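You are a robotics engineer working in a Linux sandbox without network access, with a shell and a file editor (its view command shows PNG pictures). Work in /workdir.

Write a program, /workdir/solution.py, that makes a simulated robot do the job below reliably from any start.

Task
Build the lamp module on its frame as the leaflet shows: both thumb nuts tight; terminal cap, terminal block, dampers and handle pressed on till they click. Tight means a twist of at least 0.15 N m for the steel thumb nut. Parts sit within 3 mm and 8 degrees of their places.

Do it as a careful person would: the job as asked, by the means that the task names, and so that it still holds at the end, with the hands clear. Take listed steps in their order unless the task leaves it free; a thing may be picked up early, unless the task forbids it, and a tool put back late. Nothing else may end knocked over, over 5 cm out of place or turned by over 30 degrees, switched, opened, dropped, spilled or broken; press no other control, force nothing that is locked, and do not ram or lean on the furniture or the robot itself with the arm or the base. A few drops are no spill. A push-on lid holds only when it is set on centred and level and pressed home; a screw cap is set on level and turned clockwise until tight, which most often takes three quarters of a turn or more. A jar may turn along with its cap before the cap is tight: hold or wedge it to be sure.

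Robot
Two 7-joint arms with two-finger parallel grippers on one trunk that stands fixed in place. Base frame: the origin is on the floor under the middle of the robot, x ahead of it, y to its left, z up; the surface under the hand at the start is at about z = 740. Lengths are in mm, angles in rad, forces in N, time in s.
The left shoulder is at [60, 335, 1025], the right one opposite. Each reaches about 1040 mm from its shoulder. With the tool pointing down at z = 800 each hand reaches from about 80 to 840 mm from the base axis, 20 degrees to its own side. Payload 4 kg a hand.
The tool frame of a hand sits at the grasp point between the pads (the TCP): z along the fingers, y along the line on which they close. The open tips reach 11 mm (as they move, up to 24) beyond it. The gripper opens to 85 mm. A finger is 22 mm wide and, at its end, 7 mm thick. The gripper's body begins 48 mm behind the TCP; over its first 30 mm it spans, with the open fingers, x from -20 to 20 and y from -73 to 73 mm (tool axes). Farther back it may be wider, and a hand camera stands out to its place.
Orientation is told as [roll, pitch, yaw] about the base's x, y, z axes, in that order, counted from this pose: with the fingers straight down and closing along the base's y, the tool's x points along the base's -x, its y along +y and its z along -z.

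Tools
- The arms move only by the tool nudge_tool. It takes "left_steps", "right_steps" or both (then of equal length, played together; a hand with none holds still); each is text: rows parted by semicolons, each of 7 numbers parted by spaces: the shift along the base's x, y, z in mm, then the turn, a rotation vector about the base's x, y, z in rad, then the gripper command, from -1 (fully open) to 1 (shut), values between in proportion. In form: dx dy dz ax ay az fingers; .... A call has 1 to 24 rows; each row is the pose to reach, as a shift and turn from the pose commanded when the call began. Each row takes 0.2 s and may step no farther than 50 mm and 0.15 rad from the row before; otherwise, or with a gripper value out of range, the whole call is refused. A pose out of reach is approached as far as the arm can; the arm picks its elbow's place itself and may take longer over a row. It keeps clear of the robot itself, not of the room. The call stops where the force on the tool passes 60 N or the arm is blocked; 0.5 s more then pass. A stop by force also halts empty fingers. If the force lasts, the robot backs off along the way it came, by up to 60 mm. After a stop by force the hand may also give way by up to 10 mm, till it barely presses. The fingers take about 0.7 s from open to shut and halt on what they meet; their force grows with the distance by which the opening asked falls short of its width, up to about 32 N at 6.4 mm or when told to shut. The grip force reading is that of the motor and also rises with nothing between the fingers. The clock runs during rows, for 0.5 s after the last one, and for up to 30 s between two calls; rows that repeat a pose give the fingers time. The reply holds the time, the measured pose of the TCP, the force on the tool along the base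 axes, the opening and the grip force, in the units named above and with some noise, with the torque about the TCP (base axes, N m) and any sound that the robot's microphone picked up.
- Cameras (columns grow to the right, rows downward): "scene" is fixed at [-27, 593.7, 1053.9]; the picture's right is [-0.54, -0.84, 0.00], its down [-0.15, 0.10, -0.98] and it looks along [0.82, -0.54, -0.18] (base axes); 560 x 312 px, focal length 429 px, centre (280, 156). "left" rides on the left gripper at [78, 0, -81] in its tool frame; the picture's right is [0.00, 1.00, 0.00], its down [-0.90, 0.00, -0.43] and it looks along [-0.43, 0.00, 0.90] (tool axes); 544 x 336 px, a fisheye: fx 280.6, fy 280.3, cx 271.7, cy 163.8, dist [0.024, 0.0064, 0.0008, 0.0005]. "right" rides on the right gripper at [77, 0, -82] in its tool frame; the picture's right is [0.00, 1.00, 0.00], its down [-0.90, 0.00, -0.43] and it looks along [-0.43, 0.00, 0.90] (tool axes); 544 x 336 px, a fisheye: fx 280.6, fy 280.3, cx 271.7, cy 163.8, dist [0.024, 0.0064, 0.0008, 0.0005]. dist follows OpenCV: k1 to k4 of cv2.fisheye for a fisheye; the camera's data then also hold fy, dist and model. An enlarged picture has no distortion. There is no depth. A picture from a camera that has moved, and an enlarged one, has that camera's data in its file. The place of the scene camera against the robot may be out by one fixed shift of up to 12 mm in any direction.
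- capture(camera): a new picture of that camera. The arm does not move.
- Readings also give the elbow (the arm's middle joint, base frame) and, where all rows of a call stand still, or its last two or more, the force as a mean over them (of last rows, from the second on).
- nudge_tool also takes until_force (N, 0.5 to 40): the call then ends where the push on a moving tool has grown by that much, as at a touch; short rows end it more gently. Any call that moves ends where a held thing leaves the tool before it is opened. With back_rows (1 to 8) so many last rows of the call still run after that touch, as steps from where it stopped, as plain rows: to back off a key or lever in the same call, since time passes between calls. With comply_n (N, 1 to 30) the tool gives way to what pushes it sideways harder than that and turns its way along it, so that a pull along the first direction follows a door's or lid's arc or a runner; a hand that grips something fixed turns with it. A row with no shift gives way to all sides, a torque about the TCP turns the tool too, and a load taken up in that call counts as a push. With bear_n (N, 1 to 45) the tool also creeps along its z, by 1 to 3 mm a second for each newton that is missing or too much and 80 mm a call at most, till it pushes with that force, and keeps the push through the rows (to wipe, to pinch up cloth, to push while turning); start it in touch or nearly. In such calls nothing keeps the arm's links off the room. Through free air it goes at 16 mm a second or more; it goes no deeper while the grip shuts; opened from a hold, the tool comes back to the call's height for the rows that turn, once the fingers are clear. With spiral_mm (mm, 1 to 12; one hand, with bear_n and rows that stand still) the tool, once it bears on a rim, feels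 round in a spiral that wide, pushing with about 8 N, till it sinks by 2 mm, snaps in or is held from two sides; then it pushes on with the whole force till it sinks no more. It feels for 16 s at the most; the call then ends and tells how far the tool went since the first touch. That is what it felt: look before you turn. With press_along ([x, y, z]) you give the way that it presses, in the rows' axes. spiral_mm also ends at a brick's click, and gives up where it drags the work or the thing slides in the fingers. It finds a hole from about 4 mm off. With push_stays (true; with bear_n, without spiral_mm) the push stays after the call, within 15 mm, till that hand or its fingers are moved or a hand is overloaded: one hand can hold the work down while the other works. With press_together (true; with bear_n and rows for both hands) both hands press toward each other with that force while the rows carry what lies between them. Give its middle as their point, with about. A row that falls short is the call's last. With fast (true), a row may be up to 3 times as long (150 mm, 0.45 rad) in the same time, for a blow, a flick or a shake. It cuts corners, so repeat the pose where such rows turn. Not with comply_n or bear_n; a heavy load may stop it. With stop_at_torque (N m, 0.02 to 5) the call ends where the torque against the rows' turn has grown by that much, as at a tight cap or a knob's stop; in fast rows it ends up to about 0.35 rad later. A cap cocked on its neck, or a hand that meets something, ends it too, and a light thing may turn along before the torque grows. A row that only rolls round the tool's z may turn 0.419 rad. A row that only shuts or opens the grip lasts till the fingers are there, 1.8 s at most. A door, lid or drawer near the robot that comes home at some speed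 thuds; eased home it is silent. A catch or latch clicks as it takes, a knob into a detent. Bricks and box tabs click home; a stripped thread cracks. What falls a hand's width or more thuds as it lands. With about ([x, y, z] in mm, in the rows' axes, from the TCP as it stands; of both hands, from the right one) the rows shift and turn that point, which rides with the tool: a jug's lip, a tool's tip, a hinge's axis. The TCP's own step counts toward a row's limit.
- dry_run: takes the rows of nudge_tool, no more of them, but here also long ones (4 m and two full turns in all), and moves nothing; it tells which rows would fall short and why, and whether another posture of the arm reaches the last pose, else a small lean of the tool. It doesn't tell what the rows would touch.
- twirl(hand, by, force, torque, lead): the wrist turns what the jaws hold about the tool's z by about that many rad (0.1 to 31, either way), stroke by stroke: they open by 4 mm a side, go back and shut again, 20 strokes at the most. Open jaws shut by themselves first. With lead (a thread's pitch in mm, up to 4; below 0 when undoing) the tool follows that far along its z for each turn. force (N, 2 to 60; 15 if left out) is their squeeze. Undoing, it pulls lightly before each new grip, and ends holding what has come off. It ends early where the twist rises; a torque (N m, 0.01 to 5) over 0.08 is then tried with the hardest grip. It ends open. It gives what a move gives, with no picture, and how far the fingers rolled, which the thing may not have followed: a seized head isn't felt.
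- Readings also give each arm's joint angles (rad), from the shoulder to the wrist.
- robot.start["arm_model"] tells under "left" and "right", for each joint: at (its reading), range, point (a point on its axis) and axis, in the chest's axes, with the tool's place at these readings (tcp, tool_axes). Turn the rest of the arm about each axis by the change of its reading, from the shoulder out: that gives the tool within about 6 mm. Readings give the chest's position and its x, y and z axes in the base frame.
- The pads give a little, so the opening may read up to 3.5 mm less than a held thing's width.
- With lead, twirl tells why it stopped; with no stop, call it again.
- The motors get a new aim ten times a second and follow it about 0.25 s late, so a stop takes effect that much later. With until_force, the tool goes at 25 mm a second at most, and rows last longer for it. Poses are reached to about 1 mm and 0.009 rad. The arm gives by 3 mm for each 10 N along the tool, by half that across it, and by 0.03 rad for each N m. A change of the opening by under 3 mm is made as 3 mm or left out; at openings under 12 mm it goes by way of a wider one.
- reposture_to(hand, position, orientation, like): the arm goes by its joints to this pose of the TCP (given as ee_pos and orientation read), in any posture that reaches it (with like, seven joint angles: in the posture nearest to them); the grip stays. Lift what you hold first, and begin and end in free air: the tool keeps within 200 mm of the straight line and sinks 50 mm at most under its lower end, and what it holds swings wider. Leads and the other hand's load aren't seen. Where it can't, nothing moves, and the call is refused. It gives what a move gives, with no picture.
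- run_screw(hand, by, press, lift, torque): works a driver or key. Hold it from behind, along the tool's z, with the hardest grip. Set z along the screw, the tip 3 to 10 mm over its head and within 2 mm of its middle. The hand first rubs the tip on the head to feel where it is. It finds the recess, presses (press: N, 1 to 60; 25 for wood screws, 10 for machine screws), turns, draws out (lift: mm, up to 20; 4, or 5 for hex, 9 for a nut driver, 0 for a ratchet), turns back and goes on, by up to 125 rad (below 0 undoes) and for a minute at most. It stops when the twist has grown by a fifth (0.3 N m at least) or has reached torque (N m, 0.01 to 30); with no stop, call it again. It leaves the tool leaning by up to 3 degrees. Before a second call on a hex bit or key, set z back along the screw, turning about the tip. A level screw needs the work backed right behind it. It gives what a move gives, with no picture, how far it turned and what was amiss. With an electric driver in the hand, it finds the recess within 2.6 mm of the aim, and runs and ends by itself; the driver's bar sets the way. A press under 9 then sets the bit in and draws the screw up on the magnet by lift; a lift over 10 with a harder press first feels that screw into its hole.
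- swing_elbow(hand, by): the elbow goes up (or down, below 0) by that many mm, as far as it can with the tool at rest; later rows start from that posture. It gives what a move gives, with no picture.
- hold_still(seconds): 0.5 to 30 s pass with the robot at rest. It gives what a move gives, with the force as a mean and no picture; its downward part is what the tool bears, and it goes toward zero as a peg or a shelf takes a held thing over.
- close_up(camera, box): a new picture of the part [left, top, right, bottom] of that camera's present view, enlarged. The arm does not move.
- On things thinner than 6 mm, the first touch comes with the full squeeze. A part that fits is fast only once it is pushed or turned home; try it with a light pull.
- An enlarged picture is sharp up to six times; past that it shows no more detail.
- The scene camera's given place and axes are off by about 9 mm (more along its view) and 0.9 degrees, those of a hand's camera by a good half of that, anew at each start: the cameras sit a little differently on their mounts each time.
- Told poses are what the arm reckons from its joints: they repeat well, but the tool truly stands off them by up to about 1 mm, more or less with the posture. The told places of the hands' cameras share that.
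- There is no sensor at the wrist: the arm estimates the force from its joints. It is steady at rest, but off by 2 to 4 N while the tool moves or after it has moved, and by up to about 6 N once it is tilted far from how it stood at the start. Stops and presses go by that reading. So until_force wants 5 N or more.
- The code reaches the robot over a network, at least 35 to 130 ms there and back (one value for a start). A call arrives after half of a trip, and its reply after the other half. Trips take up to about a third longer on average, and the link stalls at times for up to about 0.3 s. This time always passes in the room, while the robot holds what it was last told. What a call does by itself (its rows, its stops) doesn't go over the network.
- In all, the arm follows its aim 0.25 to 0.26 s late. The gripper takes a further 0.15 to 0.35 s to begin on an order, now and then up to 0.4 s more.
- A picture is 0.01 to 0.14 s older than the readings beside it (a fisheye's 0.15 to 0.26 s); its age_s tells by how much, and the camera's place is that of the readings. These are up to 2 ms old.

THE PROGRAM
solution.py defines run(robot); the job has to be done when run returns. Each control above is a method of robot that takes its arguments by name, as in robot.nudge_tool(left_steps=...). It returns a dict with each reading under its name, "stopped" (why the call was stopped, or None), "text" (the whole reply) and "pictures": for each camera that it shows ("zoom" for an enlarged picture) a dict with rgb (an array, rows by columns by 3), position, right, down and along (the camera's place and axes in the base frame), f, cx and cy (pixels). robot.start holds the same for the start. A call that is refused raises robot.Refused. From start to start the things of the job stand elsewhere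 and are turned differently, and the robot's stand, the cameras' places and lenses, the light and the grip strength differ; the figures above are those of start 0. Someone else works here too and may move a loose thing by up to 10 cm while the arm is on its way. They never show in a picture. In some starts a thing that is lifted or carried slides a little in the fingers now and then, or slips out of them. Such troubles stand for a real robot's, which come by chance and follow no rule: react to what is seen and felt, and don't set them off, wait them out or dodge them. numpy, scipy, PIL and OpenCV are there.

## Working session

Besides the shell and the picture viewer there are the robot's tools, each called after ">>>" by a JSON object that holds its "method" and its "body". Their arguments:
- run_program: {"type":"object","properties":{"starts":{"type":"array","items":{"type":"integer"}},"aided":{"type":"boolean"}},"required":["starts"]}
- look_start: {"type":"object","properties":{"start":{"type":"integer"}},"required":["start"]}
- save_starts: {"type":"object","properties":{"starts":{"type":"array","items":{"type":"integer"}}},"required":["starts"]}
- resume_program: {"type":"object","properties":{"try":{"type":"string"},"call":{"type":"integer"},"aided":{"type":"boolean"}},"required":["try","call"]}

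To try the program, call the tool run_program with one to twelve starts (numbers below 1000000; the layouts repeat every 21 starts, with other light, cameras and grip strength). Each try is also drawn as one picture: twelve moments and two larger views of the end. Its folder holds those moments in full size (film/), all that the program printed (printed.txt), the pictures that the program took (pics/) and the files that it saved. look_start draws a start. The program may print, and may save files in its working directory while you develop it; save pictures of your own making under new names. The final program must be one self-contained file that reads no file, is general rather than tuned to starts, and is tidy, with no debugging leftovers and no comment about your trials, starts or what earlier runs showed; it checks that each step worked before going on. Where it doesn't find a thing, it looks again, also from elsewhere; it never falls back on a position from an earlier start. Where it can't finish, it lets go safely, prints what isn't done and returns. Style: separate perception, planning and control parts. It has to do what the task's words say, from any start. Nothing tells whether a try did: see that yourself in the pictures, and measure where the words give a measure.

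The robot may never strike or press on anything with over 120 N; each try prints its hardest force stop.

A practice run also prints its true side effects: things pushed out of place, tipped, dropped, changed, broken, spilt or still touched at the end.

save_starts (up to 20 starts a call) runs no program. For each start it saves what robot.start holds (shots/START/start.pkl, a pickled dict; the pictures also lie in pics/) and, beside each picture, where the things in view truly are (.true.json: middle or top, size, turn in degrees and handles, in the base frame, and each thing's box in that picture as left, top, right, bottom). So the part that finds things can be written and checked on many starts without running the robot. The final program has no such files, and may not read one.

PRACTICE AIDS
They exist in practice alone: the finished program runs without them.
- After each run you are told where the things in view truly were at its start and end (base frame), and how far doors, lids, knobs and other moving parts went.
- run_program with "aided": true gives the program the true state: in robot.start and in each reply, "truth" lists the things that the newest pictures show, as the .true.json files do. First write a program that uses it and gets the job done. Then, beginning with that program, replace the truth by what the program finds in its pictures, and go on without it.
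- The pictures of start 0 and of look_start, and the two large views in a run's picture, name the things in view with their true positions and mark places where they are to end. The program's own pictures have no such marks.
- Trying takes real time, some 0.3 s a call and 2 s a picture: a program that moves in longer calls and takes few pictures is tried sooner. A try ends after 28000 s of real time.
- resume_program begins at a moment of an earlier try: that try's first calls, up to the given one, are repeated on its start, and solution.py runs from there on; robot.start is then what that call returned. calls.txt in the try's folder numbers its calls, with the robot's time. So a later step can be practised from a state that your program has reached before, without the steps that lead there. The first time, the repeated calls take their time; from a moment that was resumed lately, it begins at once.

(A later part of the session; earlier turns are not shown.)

```bash
cd /workdir && cat src/f_plan.py
```

```text
# ======================================================================================================
# Planning: reach, clearance and the choice of a grasp
# ======================================================================================================

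SIDES = {"left": 1, "right": -1}
WRIST_LENGTH = 309.5        # from the wrist joint to the TCP
WRIST_REACH = 722.0         # from the shoulder, with the elbow still a little bent
YAW_RANGE = 2.3             # either way from the middle of the last joint's range


def wrist_offset(side, tools):
    return tools[..., :3, 3] - WRIST_LENGTH * tools[..., :3, 2] - [60, 335 * SIDES[side], 1025]


def middle_yaw(side, tools):
    offset = wrist_offset(side, tools)
    return 2.75 * SIDES[side] + np.arctan2(offset[..., 1], offset[..., 0])


def wrist_roll(side, tools):
    """How far the last joint stands from the middle of its range."""
    return wrap(yaw_of(tools @ DOWN) - middle_yaw(side, tools))


def within_reach(side, tools, reach=WRIST_REACH):
    """Leans tool poses about their TCP until the arm reaches them.  Returns them with the angles that took."""
    tools, total = np.array(tools).reshape(-1, 4, 4), 0.0
    for _ in range(3):
        offset = wrist_offset(side, tools)
        distance = np.linalg.norm(offset, axis=1, keepdims=True)
        axis = np.cross(tools[:, :3, 2], offset / distance)
        turn = axis / ((axis ** 2).sum(1, keepdims=True) + 1e-3) * np.maximum(distance - reach, 0) / WRIST_LENGTH
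        tools[:, :3, :3] = Rotation.from_rotvec(turn).as_matrix() @ tools[:, :3, :3]
        total = total + np.linalg.norm(turn, axis=1)
    return tools, total


def posture_costs(side, tools, most_lean):
    """The nearest poses that the arm reaches, and how awkward each is; infinite where it can't be done."""
    distance = np.linalg.norm(wrist_offset(side, tools), axis=-1).ravel()
    reached, lean = within_reach(side, tools)
    offset, roll = wrist_offset(side, reached), np.abs(wrist_roll(side, reached))
    outward = (reached[:, :2, 2] * offset[:, :2]).sum(1) / np.linalg.norm(offset[:, :2], axis=1)
    cost = (np.clip(distance - 690, 0, 32) / 35) ** 2 + (lean / 0.04) ** 2 + (np.maximum(roll - 1.5, 0) / 1.2) ** 2
    cost[(lean > most_lean) | (roll > YAW_RANGE) | (outward < -0.4) | (reached[:, 2, 2] > -0.55)] = np.inf
    return reached.reshape(tools.shape), cost.reshape(tools.shape[:-2])


def wire_points(points, spacing):
    """Points along all edges of a convex solid."""
    corners = ConvexHull(points).simplices
    pairs = np.unique(np.sort(np.vstack([corners[:, :2], corners[:, 1:], corners[:, ::2]]), axis=1), axis=0)
    return np.vstack([np.linspace(a, b, int(norm(b - a) / spacing) + 2) for a, b in points[pairs]])


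@functools.lru_cache(maxsize=64)
def hand_cloud(*gaps):
    """Points that outline the hand at each of these openings, in tool axes."""
    clouds = [wire_points(solid, spacing) for gap in gaps for s in BOTH
              for solid, spacing in zip(finger_solids(gap, s, corner=0), (2.5, 2.5, 4, 6))]
    cloud = np.vstack(clouds + [wire_points(solid, 9) for solid in HAND_BODY])
    return cloud[np.unique((cloud / 1.5).round(), axis=0, return_index=True)[1]]


class Relief:
    """The heights of all that stands round a site, grown by several margins."""

    CELL, HALF = 0.5, 160
    MARGINS = ((0.5, 0.5), (1.5, 1.2), (3.0, 1.8), (6.0, 2.4))      # sideways and upward
    COSTS = (0.0, 0.4, 1.5, 4.0, np.inf)                            # by the number of margins broken

    def __init__(self, spot, obstacles):
        self.corner = spot[:2] - self.HALF
        heights = np.full((int(2 * self.HALF / self.CELL),) * 2, TABLE, np.float32)
        for shape, place in obstacles:
            for body, planes in zip(shape.bodies, shape.planes):
                self._raise(heights, apply(place, body), planes @ inverse(place))
        sizes = [2 * int(side / self.CELL) + 1 for side, _ in self.MARGINS]
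        self.levels = np.dstack([cv2.dilate(heights, cv2.getStructuringElement(cv2.MORPH_ELLIPSE, (size, size))) + up
                                 for size, (_, up) in zip(sizes, self.MARGINS)])

    def _cells(self, points):
        return np.clip(((points[:, :2] - self.corner) / self.CELL).round().astype(int), 0, int(2 * self.HALF / self.CELL) - 1)

    def _raise(self, heights, points, planes):
        cells = self._cells(points)
        window = np.s_[cells[:, 0].min():cells[:, 0].max() + 1, cells[:, 1].min():cells[:, 1].max() + 1]
        spots = np.moveaxis(np.mgrid[window], 0, -1) * self.CELL + self.corner
        slant = np.where(np.abs(planes[:, 2]) < 1e-6, 1e-6, planes[:, 2])
        crossing = -(spots @ planes[:, :2].T + planes[:, 3]) / slant
        top, bottom = crossing[..., slant > 0].min(-1), crossing[..., slant < 0].max(-1)
        heights[window] = np.maximum(heights[window], np.where(top > bottom, top, -np.inf))

    def rise_needed(self, points):
        """How far the points have to go up to keep each of the margins."""
        cells = self._cells(points)
        return (self.levels[cells[:, 0], cells[:, 1]] - points[:, 2:]).max(0)

    def cost(self, tool, cloud):
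        return self.COSTS[int((self.rise_needed(apply(tool, cloud)) > 0).sum())]


@dataclasses.dataclass
class Grasp:
    """Where the tool stands on a part.  A width of zero is a touch with the shut finger tips."""
    part_tool: np.ndarray
    width: float
    cost: float

    @property
    def open_gap(self):
        return min(max(self.width + 10, 14), 85)

    @property
    def release_gap(self):
        return max(self.width + 5.4, 13) if self.width else 0


@functools.lru_cache(maxsize=None)
def grasps_of(kind, most_lean=0.65):
    """The grasps that put enough of the pads on the part.  Central, upright ones that the camera sees from above are best."""
    found = []
    for faces in kind.faces:
        along = np.arange(-faces.half_length, faces.half_length + 0.1)
        spots = np.array([(u, 0, z) for u in along for z in np.arange(faces.low + 0.25, faces.high, 0.5)])
        spot_area = 0.5 * max(1, 8 / len(along))
        pad_half = 8.5 if faces.half_length else 6.5
        leans = grid((most_lean, 0.09))[:, 0]
        offsets = grid((faces.half_length + 6, 2 if faces.half_length < 12 else 4))[:, 0]
        if kind is NUT:
            offsets = [0.0]
        for lean, u, z in itertools.product(leans, offsets, np.arange(faces.high - 3, max(faces.low - 3, faces.high - 19), -1.5)):
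            faces_tip = pose((u, 0, z), (0, lean, 0)) @ DOWN
            on_pad = apply(inverse(faces_tip), spots)
            covered = (np.abs(on_pad[:, 0]) < pad_half) & (on_pad[:, 2] < -0.5) & (on_pad[:, 2] > -36)
            area = covered.sum() * spot_area
            if area < 35 or z - 11 * abs(np.sin(lean)) < faces.floor:
                continue
            off_centre = abs(spots[covered, 0].mean()) + 0.6 * abs(on_pad[covered, 0].mean())
            cost = 90 / area + (off_centre / (10 if kind.fastening == "loose" else 5)) ** 2
            cost += 2 * (lean != 0) + (lean / 0.2) ** 2 if kind is NUT else (lean / 0.55) ** 2 + 0.6 * (0.66 - lean) ** 2
            part_tool = upright(*faces.middle, 0, faces.heading - ALONG_Y) @ faces_tip @ pose((0, 0, -tip_depth(faces.width)))
            found.append(Grasp(part_tool, faces.width, cost))
    return found


def touch(spot, lean, cost):
    """Shut finger tips that lean by so much and bear on a spot with their lowest edge."""
    return Grasp(pose(spot, (0, lean, 0)) @ DOWN @ pose((11 * np.sign(lean), 0, -tip_depth(0))), 0.0, cost)


@dataclasses.dataclass
class Site:
    """Where a grasp has to work: the poses that the part may have there, and what stands round it."""
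    places: np.ndarray
    relief: Relief
    is_pick: bool = False
    extra_costs: np.ndarray = 0.0
    sweep: tuple = (0.0,)           # the part is turned through these angles there
    other_hand: cKDTree = None

    def options(self, side, grasps):
        """Tool poses by grasp, place and angle of the sweep; costs by grasp and place."""
        places = self.places[:, None] @ np.array([upright(0, 0, 0, angle) for angle in self.sweep])
        tools = places[None] @ np.array([grasp.part_tool for grasp in grasps])[:, None, None]
        tools, costs = posture_costs(side, tools, 0.14 if self.is_pick else 0.03)
        return tools, costs.max(2) + self.extra_costs

    def crowding(self, tool, cloud):
        cost = self.relief.cost(tool, cloud)
        if self.other_hand is not None and cost < np.inf:
            room = self.other_hand.query(apply(tool, cloud[::5]), distance_upper_bound=50)[0].min()
            cost += (max(50 - room, 0) / 15) ** 2 if room > 20 else np.inf
        return cost

    def best(self, grasp, tools, costs, bound):
        """The cheapest of one grasp's options once clearance is counted: (cost, number)."""
        cloud = hand_cloud(grasp.width, grasp.open_gap if self.is_pick else grasp.release_gap)
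        best = (np.inf, 0)
        for number in np.argsort(costs):
            if costs[number] >= min(bound, best[0]):
                break
            best = min(best, (costs[number] + max(self.crowding(tool, cloud) for tool in tools[number]), number))
        return best


@dataclasses.dataclass
class Plan:
    side: str
    grasp: Grasp
    places: list        # the part's pose at each site
    cost: float

    @property
    def tool(self):
        """The tool's pose at the first site."""
        return within_reach(self.side, self.places[0] @ self.grasp.part_tool)[0][0]


def plan_grasp(grasps, sites, sides=tuple(SIDES)):
    """The best hand and grasp that work at all the sites, or None."""
    plan, bound = None, 40.0
    options = {side: [site.options(side, grasps) for site in sites] for side in sides}
    least = [(grasp.cost + sum(costs[k].min() for _, costs in options[side]), side, k)
             for side in sides for k, grasp in enumerate(grasps)]
    for cost, side, k in sorted(least):
        if cost >= bound:
            break
        places = []
        for site, (tools, costs) in reversed(list(zip(sites, options[side]))):
            cost -= costs[k].min()
            site_cost, number = site.best(grasps[k], tools[k], costs[k], bound - cost)
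            cost += site_cost
            places.insert(0, site.places[number])
            if cost >= bound:
                break
        else:
            plan, bound = Plan(side, grasps[k], places, cost), cost
    return plan


# ======================================================================================================
# Planning: the moves of the job
# ======================================================================================================

HANDY_FRAME = (660, 50, -1.68)      # place and yaw at which both hands reach all of the frame
MOST_SHIFT, MOST_TURN = 36.0, 0.33  # so far the frame may be drawn from where it stood
STROKES = ((0.7, -0.7), (0.7, -0.1), (0.1, -0.7))     # from where to where a nut may be turned with one grip
ALL_ROUND = np.array([upright(0, 0, 0, k * np.pi / 12) for k in range(24)])
HOLDING_SPOTS = [(-68, 0, FLOOR), (-75, 0, FLOOR), (76, -7.15, 16), (76, -32.85, 16)]


def relief_round(bench, spot, without=None):
    return Relief(spot, bench.solids(spot, without))


def plan_lookout(side, mount, spot, distance=330):
    """A tool pose from which the camera looks down on a spot of the bench, past the fingers."""
    sight = apply(mount, distance * np.array([0, -np.sin(0.27), np.cos(0.27)]))
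    for lean in np.arange(0.2, 0.8, 0.05):
        tool = pose(turn=(0, -lean, 0)) @ upright(0, 0, 0, np.pi) @ DOWN
        tool[:3, 3] = (*spot, TABLE) - apply(tool, sight)
        if norm(wrist_offset(side, tool)) < 690:
            break
    return tool


def plan_side_view(mounts, spot, bearing, slant=0.7):
    """The hand and its pose for a look at a spot, from that bearing and so far off the vertical; None if neither gets there."""
    eye = spot + (TABLE + 200 - spot[2]) * np.array([np.tan(slant) * np.cos(bearing), np.tan(slant) * np.sin(bearing), 1])
    turns = np.array([pose(turn=(0, -lean, 0)) @ way @ DOWN for lean in (0, 0.2, 0.4, 0.6) for way in ALL_ROUND])
    options = []
    for side, mount in mounts.items():
        tools = np.array([pose(eye - apply(turn, mount[:3, 3])) @ turn for turn in turns])
        for tool, cost in zip(*posture_costs(side, tools, 0.0)):
            across, down, along = apply(inverse(tool @ mount), spot)
            if cost < np.inf and abs(across) < 0.75 * along and -0.42 < down / along < 0.02 and tool[2, 3] > TABLE + 110:
                options.append((cost + (across / along) ** 2 + tilt_of(tool @ DOWN) + (tool[1, 3] * SIDES[side] < 0), side, tool))
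    return min(options, key=lambda option: option[0])[1:] if options else None


def footprint(thing, spacing=5):
    corners = cv2.convexHull(thing.points[:, :2].astype(np.float32))[:, 0]
    return np.vstack([np.linspace(a, b, int(norm(b - a) / spacing) + 2) for a, b in zip(corners, np.roll(corners, 1, 0))])


def plan_frame_place(bench):
    """Where to draw the frame so that the hands reach it well, clear of the other things; None if it may stay."""
    start, yaw = bench.frame.place[:2, 3], yaw_of(bench.frame.place)
    outline = apply(inverse(bench.frame.place), np.insert(footprint(bench.frame), 2, TABLE, 1))
    others = cKDTree(np.vstack([footprint(thing) for thing in bench.loose + [bench.holder] if thing]))

    def cost(change):
        x, y, heading = *(start + change[:2]), yaw + change[2]
        room = min(others.query(apply(upright(*(start + share * change[:2]), 0, yaw + share * change[2]), outline)[:, :2])[0].min()
                   for share in (0.35, 0.7, 1))
        unhandy = (max(x - HANDY_FRAME[0], 0) / 25) ** 2 + ((y - HANDY_FRAME[1]) / 40) ** 2
        unhandy += (wrap(heading - HANDY_FRAME[2], np.pi) / 0.22) ** 2
        return unhandy + (max(30 - room, 0) / 8) ** 2 + 100 * (room < 8) + norm(change[:2]) / 60 + abs(change[2])

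    changes = [change for change in grid((MOST_SHIFT, 7), (MOST_SHIFT, 7), (MOST_TURN, 0.11)) if norm(change[:2]) <= MOST_SHIFT]
    best = min(changes, key=cost)
    return upright(*(start + best[:2]), TABLE, yaw + best[2]) if cost(best) < cost(np.zeros(3)) - 1.0 else None


def seat_site(bench, kind, goal, without=None):
    """The ways in which a part may be let go in its seat; the plate also a little above it."""
    drops = (0, 2, 4, 6) if kind is PLATE else (0,)
    return Site(np.array([raised(goal @ way, drop) for drop in drops for way in kind.turns]),
                relief_round(bench, goal[:3, 3], without), extra_costs=0.3 * np.repeat(drops, kind.ways))


def pick_site(bench, thing):
    return Site(thing.place @ thing.kind.turns, relief_round(bench, thing.middle, thing), is_pick=True)


def plan_transfer(bench, thing, goal):
    """Hand and grasp that take a thing from where it is to the goal, or None."""
    return plan_grasp(grasps_of(thing.kind), [pick_site(bench, thing), seat_site(bench, thing.kind, goal, thing)])


def plan_setting_in(bench, side, load, grasp, goal):
    """Which way round, and how far above its seat, a part is let go that lies so in the hand; None if that grasp won't do."""
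    return plan_grasp([Grasp(inverse(load.place), grasp.width, 0.0)], [seat_site(bench, load.kind, goal)], [side])


def free_spots(bench, near, without=None, count=3):
    """Spots on the bench top with room for a hand round them, the handiest first."""
    spots = grid((120, 15), (330, 15)) + (640, 40)
    others = cKDTree(np.vstack([footprint(thing) for thing in bench.things() if thing is not without]))
    room = others.query(spots)[0]
    frame_outline = footprint(bench.frame).astype(np.float32)
    on_frame = np.array([cv2.pointPolygonTest(frame_outline, tuple(spot), False) >= 0 for spot in spots])
    costs = np.linalg.norm(spots - near[:2], axis=1) + 8 * np.maximum(85 - room, 0) + np.maximum(spots[:, 0] - 620, 0) + 1e4 * on_frame
    return spots[np.argsort(costs)[:count]]


def plan_putting_down(bench, side, load, grasp, near):
    """Where a part that lies so in the hand can be stood on the bench top, or None."""
    for spot in free_spots(bench, near):
        site = Site(upright(*spot, TABLE) @ ALL_ROUND, relief_round(bench, spot))
        plan = plan_grasp([Grasp(inverse(load.place), grasp.width, 0.0)], [site], [side])
        if plan:
            return plan
    return None


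def plan_press(bench, thing, goal, sides=tuple(SIDES)):
    """Where shut finger tips press on the top of a part, once that is down in its seat."""
    top = thing.kind.height
    touches = [touch((x, y, top), 0.0, (x / 7) ** 2 + (y / 4) ** 2) for x, y in grid((8, 2), (4, 2))]
    touches += [touch((x, y, top), lean, 0.5 + (x / 2) ** 2 + (y / 4) ** 2 + (lean / 0.4) ** 2)
                for x, y, lean in grid((4, 1), (4, 2), (0.6, 0.1)) if lean]
    return plan_grasp(touches, [Site(upright(*thing.place[:2, 3], goal[2, 3]) @ ALL_ROUND, relief_round(bench, thing.middle, thing))], sides)


def plan_turning(bench, nut):
    """The nearer hand's grasp on a nut (or None) and the longest stroke that it can make there."""
    frame = bench.frame.place
    side = "left" if nut.middle[1] > frame[1, 3] else "right"
    places = np.array([upright(*nut.place[:3, 3], yaw_of(frame) + turn) for turn in (0, np.pi)])
    relief = relief_round(bench, nut.middle, nut)
    for strokes in (STROKES[:1], STROKES[1:]):
        plans = [(plan_grasp(grasps_of(NUT), [Site(places, relief, sweep=(*stroke, 0))], [side]), stroke) for stroke in strokes]
        if any(plan for plan, _ in plans):
            return min(plans, key=lambda pair: pair[0].cost if pair[0] else np.inf)
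    return None, None


def plan_holding(bench, turning, stroke):
    """Where the other hand holds down the frame's far end, clear of the hand that turns."""
    frame, cloud = bench.frame.place, hand_cloud(turning.grasp.release_gap)
    swept = np.vstack([apply(turning.places[0] @ upright(0, 0, 0, angle) @ turning.grasp.part_tool, cloud)
                       for angle in np.linspace(*stroke, 7)])
    spots = [spot for spot in HOLDING_SPOTS if spot[0] * (inverse(frame) @ turning.places[0])[0, 3] < 0]
    site = Site(np.array([frame @ pose(spot) @ way for spot in spots for way in ALL_ROUND]),
                relief_round(bench, apply(frame, spots[0])), other_hand=cKDTree(swept))
    touches = [touch((0, 0, 3), lean, (lean / 0.6) ** 2) for lean in grid((0.8, 0.1))[:, 0]]
    return plan_grasp(touches, [site], [side for side in SIDES if side != turning.side])
```

```bash
cd /workdir && cat src/g_arm.py
```

```text
# ======================================================================================================
# Control: one arm with its gripper and camera
# ======================================================================================================

TIGHT = 0.25            # N m: the twist asked for, with room for what the reading may be off


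def finger_command(gap):
    return float(np.clip(1 - gap / 42.5, -1, 1))


def straight_path(side, start, goal, step):
    """Tool poses along a line, turning the way round that the last joint allows and leaning where reach asks for it."""
    ends = []
    for tool in (start, goal):
        yaw = middle_yaw(side, tool) + wrist_roll(side, tool)
        ends.append([*tool[:3, 3], *turn_of(tool @ DOWN @ upright(0, 0, 0, -yaw))[:2], yaw])
    change = np.subtract(ends[1], ends[0])
    count = int(max(norm(change[:3]) / step, (norm(change[3:5]) + abs(change[5])) / 0.11)) + 1
    path = [pose(v[:3], (*v[3:5], 0)) @ upright(0, 0, 0, v[5]) @ DOWN for v in np.linspace(*ends, count + 1)[1:]]
    return list(within_reach(side, path, WRIST_REACH + 5)[0])


class Arm:
    CLEAR = TABLE + 135     # at this height of the TCP the empty hand passes over everything

    def __init__(self, robot, side):
        self.robot, self.side = robot, side
        self.lens = robot.start["pictures"][side]
        self.clicks = 0         # how many were heard during its calls
        self.load = None        # the part that it holds, with its pose in the tool's axes
        self.datum = 0.0        # added to told heights, so that the camera sees the bench top at TABLE
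        self.levelled = False
        self._read(robot.start)
        self.fingers = finger_command(self.gap)
        self.told_mount = self.mount = inverse(self.tool) @ told_camera(self.lens)
        self.settled = True

    def _read(self, reply):
        turn = Rotation.from_euler("xyz", reply[self.side + "_orientation"]).as_rotvec()
        self.tool = raised(pose(reply[self.side + "_ee_pos"], turn) @ DOWN, self.datum)
        self.gap = reply[self.side + "_finger_gap"]
        self.force = np.array(reply[self.side + "_ft_force"], float)

    @property
    def held(self):
        """The load as it stands in the room."""
        return Thing(self.load.kind, self.tool @ self.load.place)

    def holds(self, width):
        return abs(self.gap + 1 - width) < 3.5

    def call(self, control, **arguments):
        try:
            reply = getattr(self.robot, control)(**arguments)
        except self.robot.Refused as refusal:
            raise Trouble(f"{control} was refused: {refusal}") from refusal
        self.clicks += any(line.startswith("heard") and ("snap" in line or "click" in line) for line in reply["text"].splitlines())
        if control != "close_up":
            self._read(reply)
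            self.settled = control == "hold_still"
        return reply

    def play(self, rows, **options):
        """Plays rows of shift, turn and gripper command from where the tool stands."""
        text = ";".join(" ".join(f"{v:.4f}" for v in row) for row in rows)
        self.fingers = rows[-1][6]
        return self.call("nudge_tool", **{self.side + "_steps": text}, **options)

    def row_to(self, goal):
        return (*(goal[:3, 3] - self.tool[:3, 3]), *turn_of(goal @ inverse(self.tool)), self.fingers)

    def move(self, *goals, step=45, **options):
        """Goes in straight lines through the goals, which have to be reached."""
        path = [self.tool]
        for goal in goals:
            if not np.allclose(goal, path[-1]):
                path += straight_path(self.side, path[-1], goal, step)
                path.append(path[-1])
        for first in range(1, len(path), 24):
            stopped = self.play([self.row_to(goal) for goal in path[first:first + 24]], **options)["stopped"]
            if stopped:
                raise Trouble(f"the {self.side} hand was stopped: {stopped}")
        if norm(self.tool[:3, 3] - path[-1][:3, 3]) > 6:
            raise Trouble(f"the {self.side} hand fell short")

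    def lift(self, height):
        """Goes straight up, slowly at first, also from a touch."""
        rises = np.unique(np.minimum([4, 8, 12, 16, 24, *range(40, 400, 25)], height))
        stopped = self.play([(0, 0, rise, 0, 0, 0, self.fingers) for rise in (*rises, height)])["stopped"]
        if stopped:
            raise Trouble(f"the {self.side} hand was stopped: {stopped}")

    def travel(self, goal, height=CLEAR, step=45, gap=None):
        """Goes up, sets the fingers to that gap, goes across and down."""
        if gap is not None and abs(gap - self.gap) > 0.5:
            self.move(at_least(self.tool, height), step=step)
            self.open_to(gap)
        self.move(at_least(self.tool, height), at_least(goal, height), goal, step=step)

    def park(self):
        rest = upright(470, 430 * SIDES[self.side], 930, 2.75 * SIDES[self.side]) @ DOWN
        if norm(self.tool[:3, 3] - rest[:3, 3]) > 10:
            self.travel(rest)

    def line_up(self, goal):
        """Makes good what friction in the joints left of a move from above, by coming down anew."""
        goal = within_reach(self.side, goal, WRIST_REACH + 5)[0][0]
        for _ in range(3):
            if norm(self.tool[:2, 3] - goal[:2, 3]) < 0.25 and norm(turn_of(goal @ inverse(self.tool))) < 0.008:
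                return
            self.play([self.row_to(raised(goal, up)) for up in (3, 6, 6, 4, 2, 0, 0)])

    def lower(self, depth, force, step=1.0):
        """Goes straight down until it touches with that force."""
        count = min(int(depth / step) + 1, 24)
        return self.play([(0, 0, -depth * (k + 1) / count, 0, 0, 0, self.fingers) for k in range(count)], until_force=force)

    def press(self, most):
        """Presses down from a touch, harder step by step, until a click is heard or the force is `most`; then eases off.

        The outstretched arm gives outward under load, so the aim is led inward to keep the push straight.
        """
        idle, clicks, total = self.force, self.clicks, np.zeros(3)
        outward = wrist_offset(self.side, self.tool)[:2] / norm(wrist_offset(self.side, self.tool)[:2])
        for _ in range(18):
            push = self.force - idle
            if self.clicks > clicks or push[2] > most:
                break
            depth = np.clip(0.8 * (most + 1 - push[2]), 2, 4.5)
            step = np.append(0.35 * push[:2] - 0.25 * depth * outward, -depth)
            if self.play([(*step * share, 0, 0, 0, self.fingers) for share in (0.5, 1, 1, 1)])["stopped"]:
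                return
            total += step
        self.play([(*-total * share, 0, 0, 0, self.fingers) for share in np.linspace(0.125, 1, 8)])

    def bear_down(self, force):
        """Presses down and keeps the push until this hand moves again."""
        self.play([(0, 0, 0, 0, 0, 0, self.fingers)] * 6, bear_n=force, press_along=[0, 0, -1], push_stays=True)

    def stroke(self, axis, grasp, angles, torque=None):
        """One stroke at a nut: back with open fingers, shut, clockwise, open.  Tells whether that torque stopped it."""
        def rows(first, last, step, fingers):
            between = np.linspace(first, last, int(np.ceil(abs(last - first) / step)) + 1)[1:]
            return [(*self.row_to(axis @ upright(0, 0, 0, angle) @ grasp.part_tool)[:6], fingers) for angle in between]

        opened = finger_command(grasp.release_gap)
        back = rows(wrap(yaw_of(self.tool @ DOWN) - yaw_of(axis @ grasp.part_tool @ DOWN)), angles[0], 0.145, opened)
        back.append((*back[-1][:6], 1.0))
        if torque is None:
            turn = rows(*angles, 0.145, 1.0)
            self.play(back + turn + [(*turn[-1][:6], opened)])
            return False
        self.play(back)
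        stopped = self.play(rows(*angles, 0.07, 1.0), stop_at_torque=torque)["stopped"]
        self.call("hold_still", seconds=0.5)
        self.open_to(grasp.release_gap)
        return bool(stopped)

    def tighten(self, axis, grasp, angles):
        """Turns a nut on for up to four turns, till the twist stops three strokes running.  Tells whether it did."""
        stops = 0
        for _ in range(int(8 * np.pi / np.ptp(angles))):
            stops = stops + 1 if self.stroke(axis, grasp, angles, TIGHT) else 0
            if stops == 1:
                self.stroke(axis, grasp, angles)        # as hard as the grip allows
            if stops == 3:
                return True
        return False

    def open_to(self, gap):
        self.play([(0, 0, 0, 0, 0, 0, finger_command(gap))])

    def shut(self):
        self.open_to(0)

    def picture(self, box):
        if not self.settled:
            self.call("hold_still", seconds=0.5)
        return self.call("close_up", camera=self.side, box=[int(round(v)) for v in box])["pictures"]["zoom"]

    def view(self, box):
        return View(self.picture(box), self.told_mount, self.mount, self.gap, self.datum)

    def look_at(self, points, margin):
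        """An enlarged view that holds these points with a margin (mm) round them."""
        lens, points = self.lens, apply(inverse(self.tool @ self.mount), points)
        pixels = fisheye_pixels(points, [lens["f"], lens["fy"]], [lens["cx"], lens["cy"]], lens["dist"])
        middle = np.clip((pixels.min(0) + pixels.max(0)) / 2, [100, 45], [444, 290])
        half = np.maximum(np.ptp(pixels, axis=0) / 2 + margin * lens["f"] / norm(points.mean(0)), 45)
        half = np.maximum(half, 0.6 * half.max())
        return self.view([*np.maximum(middle - half, [50, 0]), *np.minimum(middle + half, [494, 336])])

    def level(self, rise):
        self.datum, self.tool, self.levelled = self.datum + rise, raised(self.tool, rise), True

    def calibrate(self):
        """Finds how the camera sits on the hand.  Returns the support of that fit."""
        shots, told = [], []
        for gap, box in ((17, (202, 170, 342, 320)), (64, (142, 150, 402, 336))):
            self.open_to(gap)
            shots.append((self.picture(box), self.gap))
            told.append(inverse(self.tool) @ told_camera(shots[-1][0]))
        told.append(self.told_mount)
        self.told_mount = pose(np.mean([m[:3, 3] for m in told], 0), np.mean([turn_of(m) for m in told], 0))
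        views = [View(picture, self.told_mount, self.told_mount, gap) for picture, gap in shots]
        self.mount, support = fit_mount(views, self.told_mount)
        return support
```

```bash
cd /workdir && cat src/h_job.py; cat dev/devhooks.py
```

```text
# ======================================================================================================
# Control: the job
# ======================================================================================================

SURVEYS = [[(x, y) for y, row in ((-210, 1), (50, 1), (300, -1)) for x in (570, 690, 810)[::row]],
           [(x, y) for y, row in ((-340, 1), (-90, -1), (170, 1), (430, -1)) for x in (540, 650, 760, 870)[::row]]]
SURVEY_BOX = (122, 0, 422, 175)
ASIDES = [(0, 0), (0, 0), (0, 0.7), (0, -0.7), (0.7, 0), (-0.7, 0)]     # tried in turn where a part lands on its guides
PITCH = 0.8             # of the studs
FIRM = 51.0             # N: the hardest push on a part
ATTEMPTS = 6


class Job:
    def __init__(self, robot):
        self.arms = {side: Arm(robot, side) for side in SIDES}
        self.bench = Bench()
        self.eyes = Eyes(self.bench)
        self.steps = list(STEPS)        # those still to do
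        self.grasp = None               # by which the part in hand is held
        self.clicks_before = 0          # those heard before the present step
        self.surveyed = False
        self.frame_drawn = False

    @property
    def clicks(self):
        return sum(arm.clicks for arm in self.arms.values())

    def take(self, side):
        """The arm that works next; the other one stands aside."""
        for arm in self.arms.values():
            if arm.side != side:
                arm.park()
        return self.arms[side]

    # ---- getting ready

    def calibrate(self):
        """Finds how each camera sits on its hand, against another background if need be."""
        for arm in self.arms.values():
            arm.park()
            for _ in range(3):
                if arm.calibrate() > 0.7:
                    break
                arm.move(pose(arm.tool[:3, 3], (0, 0, -0.5 * SIDES[arm.side])) @ pose(-arm.tool[:3, 3]) @ arm.tool)

    def survey(self):
        """Looks over the whole bench, and again from elsewhere if something is missing."""
        views = []
        for spots in SURVEYS:
            for spot in spots:
                arm = self.take("left" if spot[1] > 0 else "right")
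                arm.travel(plan_lookout(arm.side, arm.mount, spot), gap=max(arm.gap, 63))
                views.append(arm.view(SURVEY_BOX))
            if not self.bench.recognise(views, [kind for kind, _ in self.steps]):
                break
        if not self.bench.frame:
            raise Trouble("the frame is not found")
        for side in ("right", "left"):
            if side == "left" or not self.arms[side].levelled:
                arm = self.take(side)
                arm.travel(plan_lookout(side, arm.mount, self.bench.frame.place[:2, 3], 230))
                self.eyes.see_frame(arm)
        self.surveyed = True

    def draw_frame(self):
        """Slides the frame a little, if that brings its seats within better reach."""
        frame, goal = self.bench.frame, plan_frame_place(self.bench)
        plan = goal is not None and plan_transfer(self.bench, frame, goal)
        if plan:
            arm = self.grip(frame, plan)
            self.frame_drawn = True
            arm.move(goal @ inverse(arm.load.place), step=5)
            self.let_go(arm)
            self.eyes.see_frame(arm)
        self.frame_drawn = True

    # ---- handling a part

    def grip(self, thing, plan):
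        """Takes hold of a thing.  Returns the arm."""
        arm, self.grasp = self.take(plan.side), plan.grasp
        thing.place = plan.places[0]
        arm.travel(raised(plan.tool, 40), gap=self.grasp.open_gap)
        self.eyes.see_before_grip(arm, thing)
        goal = within_reach(arm.side, thing.place @ self.grasp.part_tool)[0][0]
        arm.move(raised(goal, 28))
        arm.move(goal, step=5, until_force=10)
        arm.shut()
        if not arm.holds(self.grasp.width):
            raise Trouble(f"the fingers did not close on the {thing.kind.name}")
        self.eyes.see_gripped(arm, thing, self.grasp.part_tool)
        arm.load = Thing(thing.kind, inverse(arm.tool) @ thing.place)
        if thing in self.bench.loose:
            self.bench.loose.remove(thing)
        return arm

    def let_go(self, arm):
        """Opens the fingers and takes the hand away.  Returns the thing that it held."""
        thing, arm.load = arm.held, None
        if thing.kind is FRAME:
            self.bench.frame.place = thing.place
        else:
            self.bench.loose.append(thing)
        arm.open_to(self.grasp.release_gap)
        arm.lift(44)
        return thing

    def check_load(self, arm):
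        if not arm.holds(self.grasp.width):
            raise Trouble(f"the {arm.load.kind.name} has slipped from the fingers")
        self.eyes.see_load(arm)

    def carry(self, arm, place):
        """Brings the part in hand over that place, above all that stands on the bench."""
        arm.lift(14)
        height = arm.tool[2, 3] + TABLE + 100 - arm.held.points[:, 2].min()
        arm.travel(at_least(place @ inverse(arm.load.place), height), height, step=25)
        self.check_load(arm)

    def put_down(self, arm):
        """Stands the part in hand on a free spot of the bench top."""
        plan = plan_putting_down(self.bench, arm.side, arm.load, self.grasp, arm.tool[:3, 3])
        if not plan:
            raise Trouble(f"no way is found to put down the {arm.load.kind.name}")
        self.carry(arm, plan.places[0])
        arm.move(raised(plan.places[0] @ inverse(arm.load.place), 12), step=15)
        arm.lower(18, 6)
        self.let_go(arm)

    def insert(self, arm, seat, aim):
        """Lowers the part in hand to `aim`, which is in or just above its seat (both in the frame's axes)."""
        kind, frame = arm.load.kind, self.bench.frame
        self.carry(arm, frame.place @ pose((*kind.sidestep, 0)) @ aim)
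        self.eyes.see_frame(arm)
        if np.abs(apply(self.grasp.part_tool, arm.load.points) - kind.shape.points).max() > 3:
            plan = plan_setting_in(self.bench, arm.side, arm.load, self.grasp, frame.place @ seat)
            if not plan:
                raise Trouble(f"the {kind.name} lies awkwardly in the hand")
            aim = inverse(frame.place) @ plan.places[0]
        drop = aim[2, 3] - seat[2, 3]
        seat, hover = raised(aim, -drop), max(kind.entry, drop) + 3
        beside = raised(frame.place @ pose((*kind.sidestep, 0)) @ seat @ inverse(arm.load.place), hover)
        arm.travel(raised(beside, 22), arm.tool[2, 3], step=25)
        arm.move(beside, raised(frame.place @ seat @ inverse(arm.load.place), hover), step=5, until_force=10)
        for aside in ASIDES:
            self.check_load(arm)
            goal = self.eyes.see_seat(arm, seat)
            arm.line_up(raised(goal @ pose((*aside, 0)) @ inverse(arm.load.place), hover))
            arm.lower(hover - drop if drop > 1 else hover + 8, 8)
            if arm.held.error(goal)[1] < drop + kind.rest + min(kind.entry / 2.5, 2.2):
                return
            arm.move(raised(goal @ inverse(arm.load.place), hover + 4), raised(goal @ inverse(arm.load.place), hover), step=4)
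        raise Trouble(f"the {kind.name} does not go into its seat")

    def bring(self, kind, seat):
        """Fetches the handiest part of this kind and lets it go in its seat.  Returns the arm and the part."""
        goal = self.bench.frame.place @ seat
        things = [thing for thing in self.bench.loose if thing.kind is kind]
        things = [thing for thing in things if overlaps(thing, self.bench.frame)] or things
        if not things:
            raise Trouble(f"no {kind.name} is seen")
        plans = [(plan, thing) for thing in things for plan in [plan_transfer(self.bench, thing, goal)] if plan]
        if not plans:
            raise Trouble(f"no way is found to fetch the {kind.name}")
        plan, thing = min(plans, key=lambda pair: pair[0].cost)
        aim = inverse(self.bench.frame.place) @ plan.places[1]
        arm = self.grip(thing, plan)
        self.insert(arm, seat, aim)
        return arm, self.let_go(arm)

    # ---- fastening

    def press_home(self, arm, thing, seat):
        """Presses on a part with shut finger tips, harder each time, until it clicks.  Returns the arm that did it."""
        goal = self.bench.frame.place @ seat
        plan = plan_press(self.bench, thing, goal, [arm.side]) or plan_press(self.bench, thing, goal)
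        if not plan:
            raise Trouble(f"no way is found to press on the {thing.kind.name}")
        height = thing.place[2, 3] - goal[2, 3]
        arm = self.take(plan.side)
        arm.travel(raised(plan.tool, height + 15), gap=0)
        arm.move(raised(plan.tool, height + 3), step=4, until_force=10)
        arm.line_up(raised(plan.tool, height + 3))
        arm.lower(height + 12, 6)
        arm.press(FIRM)
        arm.lift(50)
        return arm

    def screw_down(self, nut, seat):
        """Turns a nut down its stud until it is tight, while the other hand holds the frame."""
        turning, stroke = plan_turning(self.bench, nut)
        holding = turning and plan_holding(self.bench, turning, stroke)
        if not holding:
            raise Trouble("no way is found to turn the thumb nut")
        holder = self.take(holding.side)
        holder.travel(raised(holding.tool, 15), gap=0)
        holder.lower(22, 6, step=3)
        holder.bear_down(15)
        arm, grasp, heading = self.arms[turning.side], turning.grasp, yaw_of(turning.places[0])
        arm.travel(raised(turning.tool, 40), gap=grasp.release_gap)
        for number in range(8):
            goal = self.eyes.see_in_seat(arm, nut, seat, play=0.15)
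            axis, height = upright(*nut.place[:3, 3], heading), nut.place[2, 3] - goal[2, 3]
            if number == 0:
                arm.move(raised(axis @ grasp.part_tool, 20))
                arm.move(axis @ grasp.part_tool, step=5, until_force=10)
            free_strokes = min(int((height - 1.0) / PITCH * 2 * np.pi / np.ptp(stroke)), 10)
            if free_strokes < 2:
                break
            for _ in range(free_strokes):
                arm.stroke(axis, grasp, stroke)
        tight = arm.tighten(axis, grasp, stroke)
        self.eyes.see_in_seat(arm, nut, seat, play=0.15)
        arm.move(axis @ grasp.part_tool)
        arm.lift(44)
        arm.park()
        holder.lift(55)
        if not tight:
            raise Trouble("the thumb nut does not come tight")

    # ---- the steps

    def mount(self, kind, seat):
        """One step of the leaflet, from wherever an earlier attempt left it."""
        goal = self.bench.frame.place @ seat
        thing = next((thing for thing in self.bench.loose if thing.kind is kind and thing.has_entered(goal)), None)
        if thing and (kind.fastening != "loose" or thing.is_seated(goal)):
            arm = self.arms["left"]
        else:
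            arm, thing = self.bring(kind, seat)
        if not thing.has_entered(self.eyes.see_in_seat(arm, thing, seat)):
            raise Trouble(f"the {kind.name} has not stayed in its seat")
        if kind.fastening == "click":
            self.eyes.see_in_seat(self.press_home(arm, thing, seat), thing, seat)
            if self.clicks == self.clicks_before:
                raise Trouble(f"the {kind.name} has not clicked")
        if kind.fastening == "thread":
            self.screw_down(thing, seat)
        if not thing.is_seated(self.bench.frame.place @ seat):
            raise Trouble(f"the {kind.name} is not down in its seat")
        self.bench.loose.remove(thing)
        self.bench.built.append((kind, seat))
        self.clicks_before = self.clicks

    def clear_hands(self):
        """After trouble: puts down what is held, and takes both hands up from the work."""
        for arm in sorted(self.arms.values(), key=lambda arm: arm.gap < 2):
            if arm.load and arm.load.kind is not FRAME:
                arm.shut()
                if arm.holds(self.grasp.width):
                    self.put_down(arm)
            arm.load = None
            if arm.tool[2, 3] < Arm.CLEAR - 5:
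                if arm.fingers > 0.99 and arm.gap > 2:
                    arm.open_to(min(arm.gap + 7, 85))
                arm.lift(Arm.CLEAR - arm.tool[2, 3])

    def build(self):
        """Works through the steps.  After any trouble it looks anew and tries the step again."""
        self.calibrate()
        failures = 0
        while self.steps and failures < ATTEMPTS:
            try:
                if not self.surveyed:
                    self.clear_hands()
                    self.survey()
                if not self.frame_drawn:
                    self.draw_frame()
                self.mount(*self.steps[0])
                self.steps, failures = self.steps[1:], 0
            except Trouble as trouble:
                print(f"{self.steps[0][0].name}: {trouble}")
                self.surveyed, failures = False, failures + 1

    def finish(self):
        self.clear_hands()
        for arm in self.arms.values():
            arm.park()


def run(robot):
    job = Job(robot)
    job.build()
    job.finish()
    print("Not done: " + ", ".join(kind.name for kind, _ in job.steps) if job.steps else "The lamp module is built.")


# ---- dev only -------------------------------------------------------------------------------------------
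import pickle, time, base64, traceback
_N = [0]; _T = [0.0]
def _log(*a):
    with open("log.txt", "a") as f: print(*a, file=f)
def _overlay(name, views, shape, place, others):
    for k, view in enumerate(views):
        t = Trace(view, shape, inverse(view.camera) @ place, view.screens(others), 0.6, 3)
        im = view.rgb.copy()
        for p, q in zip(t.pixels, t.support(np.zeros(len(t.pixels)))):
            x, y = p.round().astype(int); im[y, x] = (255, 0, 0) if q < .4 else (255, 255, 0)
        cv2.imwrite(f"o{_N[0]:04d}_{name}{k or ''}.jpg", im[:, :, ::-1], [cv2.IMWRITE_JPEG_QUALITY, 90])
def _shape_name(shape):
    return ([k[:-6].lower() for k, v in globals().items() if v is shape and k.endswith("_SHAPE")] + ["other"])[0]
def _f(m):
    return "(%.2f %.2f %.2f | %.3f %.3f %.3f)" % (*m[:3, 3], m[0, 2], m[1, 2], yaw_of(m))
_locate = locate
def locate(views, shape, guess, spread, others=(), search=None, **k):
    place, support = _locate(views, shape, guess, spread, others, search, **k)
    if _LOG_FITS[0]:
        name = _shape_name(shape)
        _log(f"      fit@{_N[0]} {name} {_f(place)} d={(place[:3,3]-guess[:3,3]).round(2)} turn={turn_of(place@inverse(guess)).round(3)} s={support:.2f}")
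        _overlay(name, views, shape, place, others)
        pickle.dump(dict(views=[(v.number, v.tool, v.camera, v.gap) for v in views], shape=name, guess=guess, spread=spread, place=place, search=search is not None,
                         others=[(_shape_name(s), p) for s, p in others if _shape_name(s) != "other"], about=k.get("about")), open("fits.pkl", "ab"))
    return place, support
_LOG_FITS = [True]
_view_init = View.__init__
def _vinit(self, picture, *a):
    _view_init(self, picture, *a); self.number = picture.get("number")
View.__init__ = _vinit
def _brief(v):
    if isinstance(v, Thing): return f"{v.kind.name}{_f(v.place)}"
    if isinstance(v, Kind): return v.name
    if isinstance(v, Arm): return v.side
    if isinstance(v, Plan): return f"plan[{v.side} w{v.grasp.width} tip{apply(v.grasp.part_tool,[0,0,tip_depth(v.grasp.width)]).round(1)} lean{np.arcsin(v.grasp.part_tool[2,0]):.2f} c{v.cost:.1f}]"
    if isinstance(v, np.ndarray) and v.shape == (4, 4): return _f(v)
    if isinstance(v, (tuple, list)) and len(v) < 5: return "(" + " ".join(map(_brief, v)) + ")"
    if isinstance(v, (float, np.floating)): return "%.2f" % v
    return str(v)[:40] if isinstance(v, (str, int, bool, type(None))) else "."
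def _trace(owner, name, indent):
    f = getattr(owner, name)
    def g(self, *a, **k):
        if not name.startswith("see_"): _log(" " * indent + f"{name.upper()} #{_N[0]} t={_T[0]:.0f}", *map(_brief, a))
        try: r = f(self, *a, **k)
        except Trouble as t:
            if not hasattr(t, "seen"): t.seen = 1; _log(f"!! TROUBLE #{_N[0]} in {name}: {t}")
            raise
        if r is not None and not isinstance(r, Arm) and name != "bring" and not name.startswith("see_"): _log(" " * indent + f"{name} ->", _brief(r))
        if name == "see_in_seat": _log(f"  IN_SEAT #{_N[0]}", a[1].kind.name, _f(inverse(r) @ a[1].place))
        if name == "see_load": _log(f"    load #{_N[0]}", _f(a[0].load.place))
        if name == "grip": _log(f"    load #{_N[0]}", _f(r.load.place))
        return r
    setattr(owner, name, g)
for _n in [n for n in vars(Job) if not n.startswith("_") and n not in ("take", "build", "check_load", "let_go", "carry") and callable(getattr(Job, n))]:
    _trace(Job, _n, 0 if _n in ("mount", "survey") else 2)
_trace(Arm, "calibrate", 2)
for _n in ("see_in_seat", "see_load"): _trace(Eyes, _n, 2)
_entered = Thing.has_entered
def _he(self, goal):
    r = _entered(self, goal)
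    if self.error(goal)[0] < 8: _log("    entered?", r, np.round(self.error(goal), 2))
    return r
Thing.has_entered = _he
_line_up = Arm.line_up
def _lu(self, goal, *a):
    e0 = (self.tool - goal)[:3, 3]; n = _N[0]; _line_up(self, goal, *a)
    _log(f"    line_up {e0.round(2)} -> {(self.tool - goal)[:3, 3].round(2)} {turn_of(goal @ inverse(self.tool)).round(3)} in {_N[0] - n}")
Arm.line_up = _lu
_recognise = Bench.recognise
def _rec(self, views, *a):
    _LOG_FITS[0] = False
    pickle.dump(dict(views=[(v.number, v.tool, v.camera, v.gap) for v in views], built=[(k.name, s) for k, s in self.built]), open(f"survey{_N[0]:04d}.pkl", "wb"))
    r = _recognise(self, views, *a); _LOG_FITS[0] = True
    _log("    seen", "; ".join(f"{t.kind.name.split()[-1]} {t.place[0,3]:.0f},{t.place[1,3]:.0f}" + (f" tilt {tilt_of(t.place):.1f}" if tilt_of(t.place) > .1 else "") for t in [self.frame, self.holder] + self.loose if t), "missing", r)
    return r
Bench.recognise = _rec
class _Logged:
    def __init__(self, robot):
        self._r, self.start, self.Refused, self.t0, self.record = robot, dict(robot.start), robot.Refused, time.time(), []
        if "left" not in self.start.get("pictures", {}):
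            self.start = dict(robot.hold_still(seconds=0.5), pictures={s: robot.capture(camera=s)["pictures"][s] for s in SIDES})
    def __getattr__(self, name):
        def call(**k):
            reply = getattr(self._r, name)(**k)
            if name == "nudge_tool": self.record = self.record[-30:] + [reply]
            _N[0] += 1; _T[0] = reply.get("t", _T[0])
            for p in reply.get("pictures", {}).values():
                p["number"] = _N[0]
                if name in ("close_up", "capture"):
                    pickle.dump(dict(p, rgb=cv2.imencode(".png", p["rgb"])[1]), open(f"p{_N[0]:04d}.pkl", "wb"))
            if "truth" in reply: pickle.dump((_N[0], reply["truth"]), open("truths.pkl", "ab"))
            if name not in ("close_up", "capture"):
                if name != "hold_still": self.side = "left" if "left_steps" in k or k.get("hand") == "left" else "right"
                side = getattr(self, "side", "left")
                opts = {a: b for a, b in k.items() if not a.endswith("_steps")}
                extra = [l[:130] for l in reply["text"].split("\n") if not l.startswith(("left_", "right_", "t:", "chest", "truth", "left joints", "right joints"))]
                line = f"#{_N[0]} t={reply['t']} {side[0]} {name[:5]} {opts} pos={reply[side+'_ee_pos']} yaw={reply[side+'_orientation'][2]} F={reply[side+'_ft_force']} T={reply[side+'_ft_torque']} gap={reply[side+'_finger_gap']} {extra}"
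                with open("all.txt", "a") as f: print(line, file=f)
                if name != "hold_still" and (extra or reply["stopped"]): _log("      " + line)
            return reply
        return call
RESUME = None
_build = Job.build
def _b(self):
    if RESUME:
        self.bench.built, self.steps, self.frame_drawn = STEPS[:RESUME[0]], STEPS[RESUME[0]:RESUME[1]], RESUME[0] > 0
    _build(self)
Job.build = _b
_press = Arm.press
def _pr(self, *a):
    self.robot.record = []; idle = self.force; _press(self, *a)
    _log("    press", " ".join("%.0f,%.0f,%.0f" % tuple(np.array(r[self.side + "_ft_force"]) - idle) + "*" * ("heard" in r["text"]) for r in self.robot.record))
Arm.press = _pr
_run = run
def run(robot):
    try: _run(_Logged(robot))
    except Exception: _log(traceback.format_exc()); raise
```

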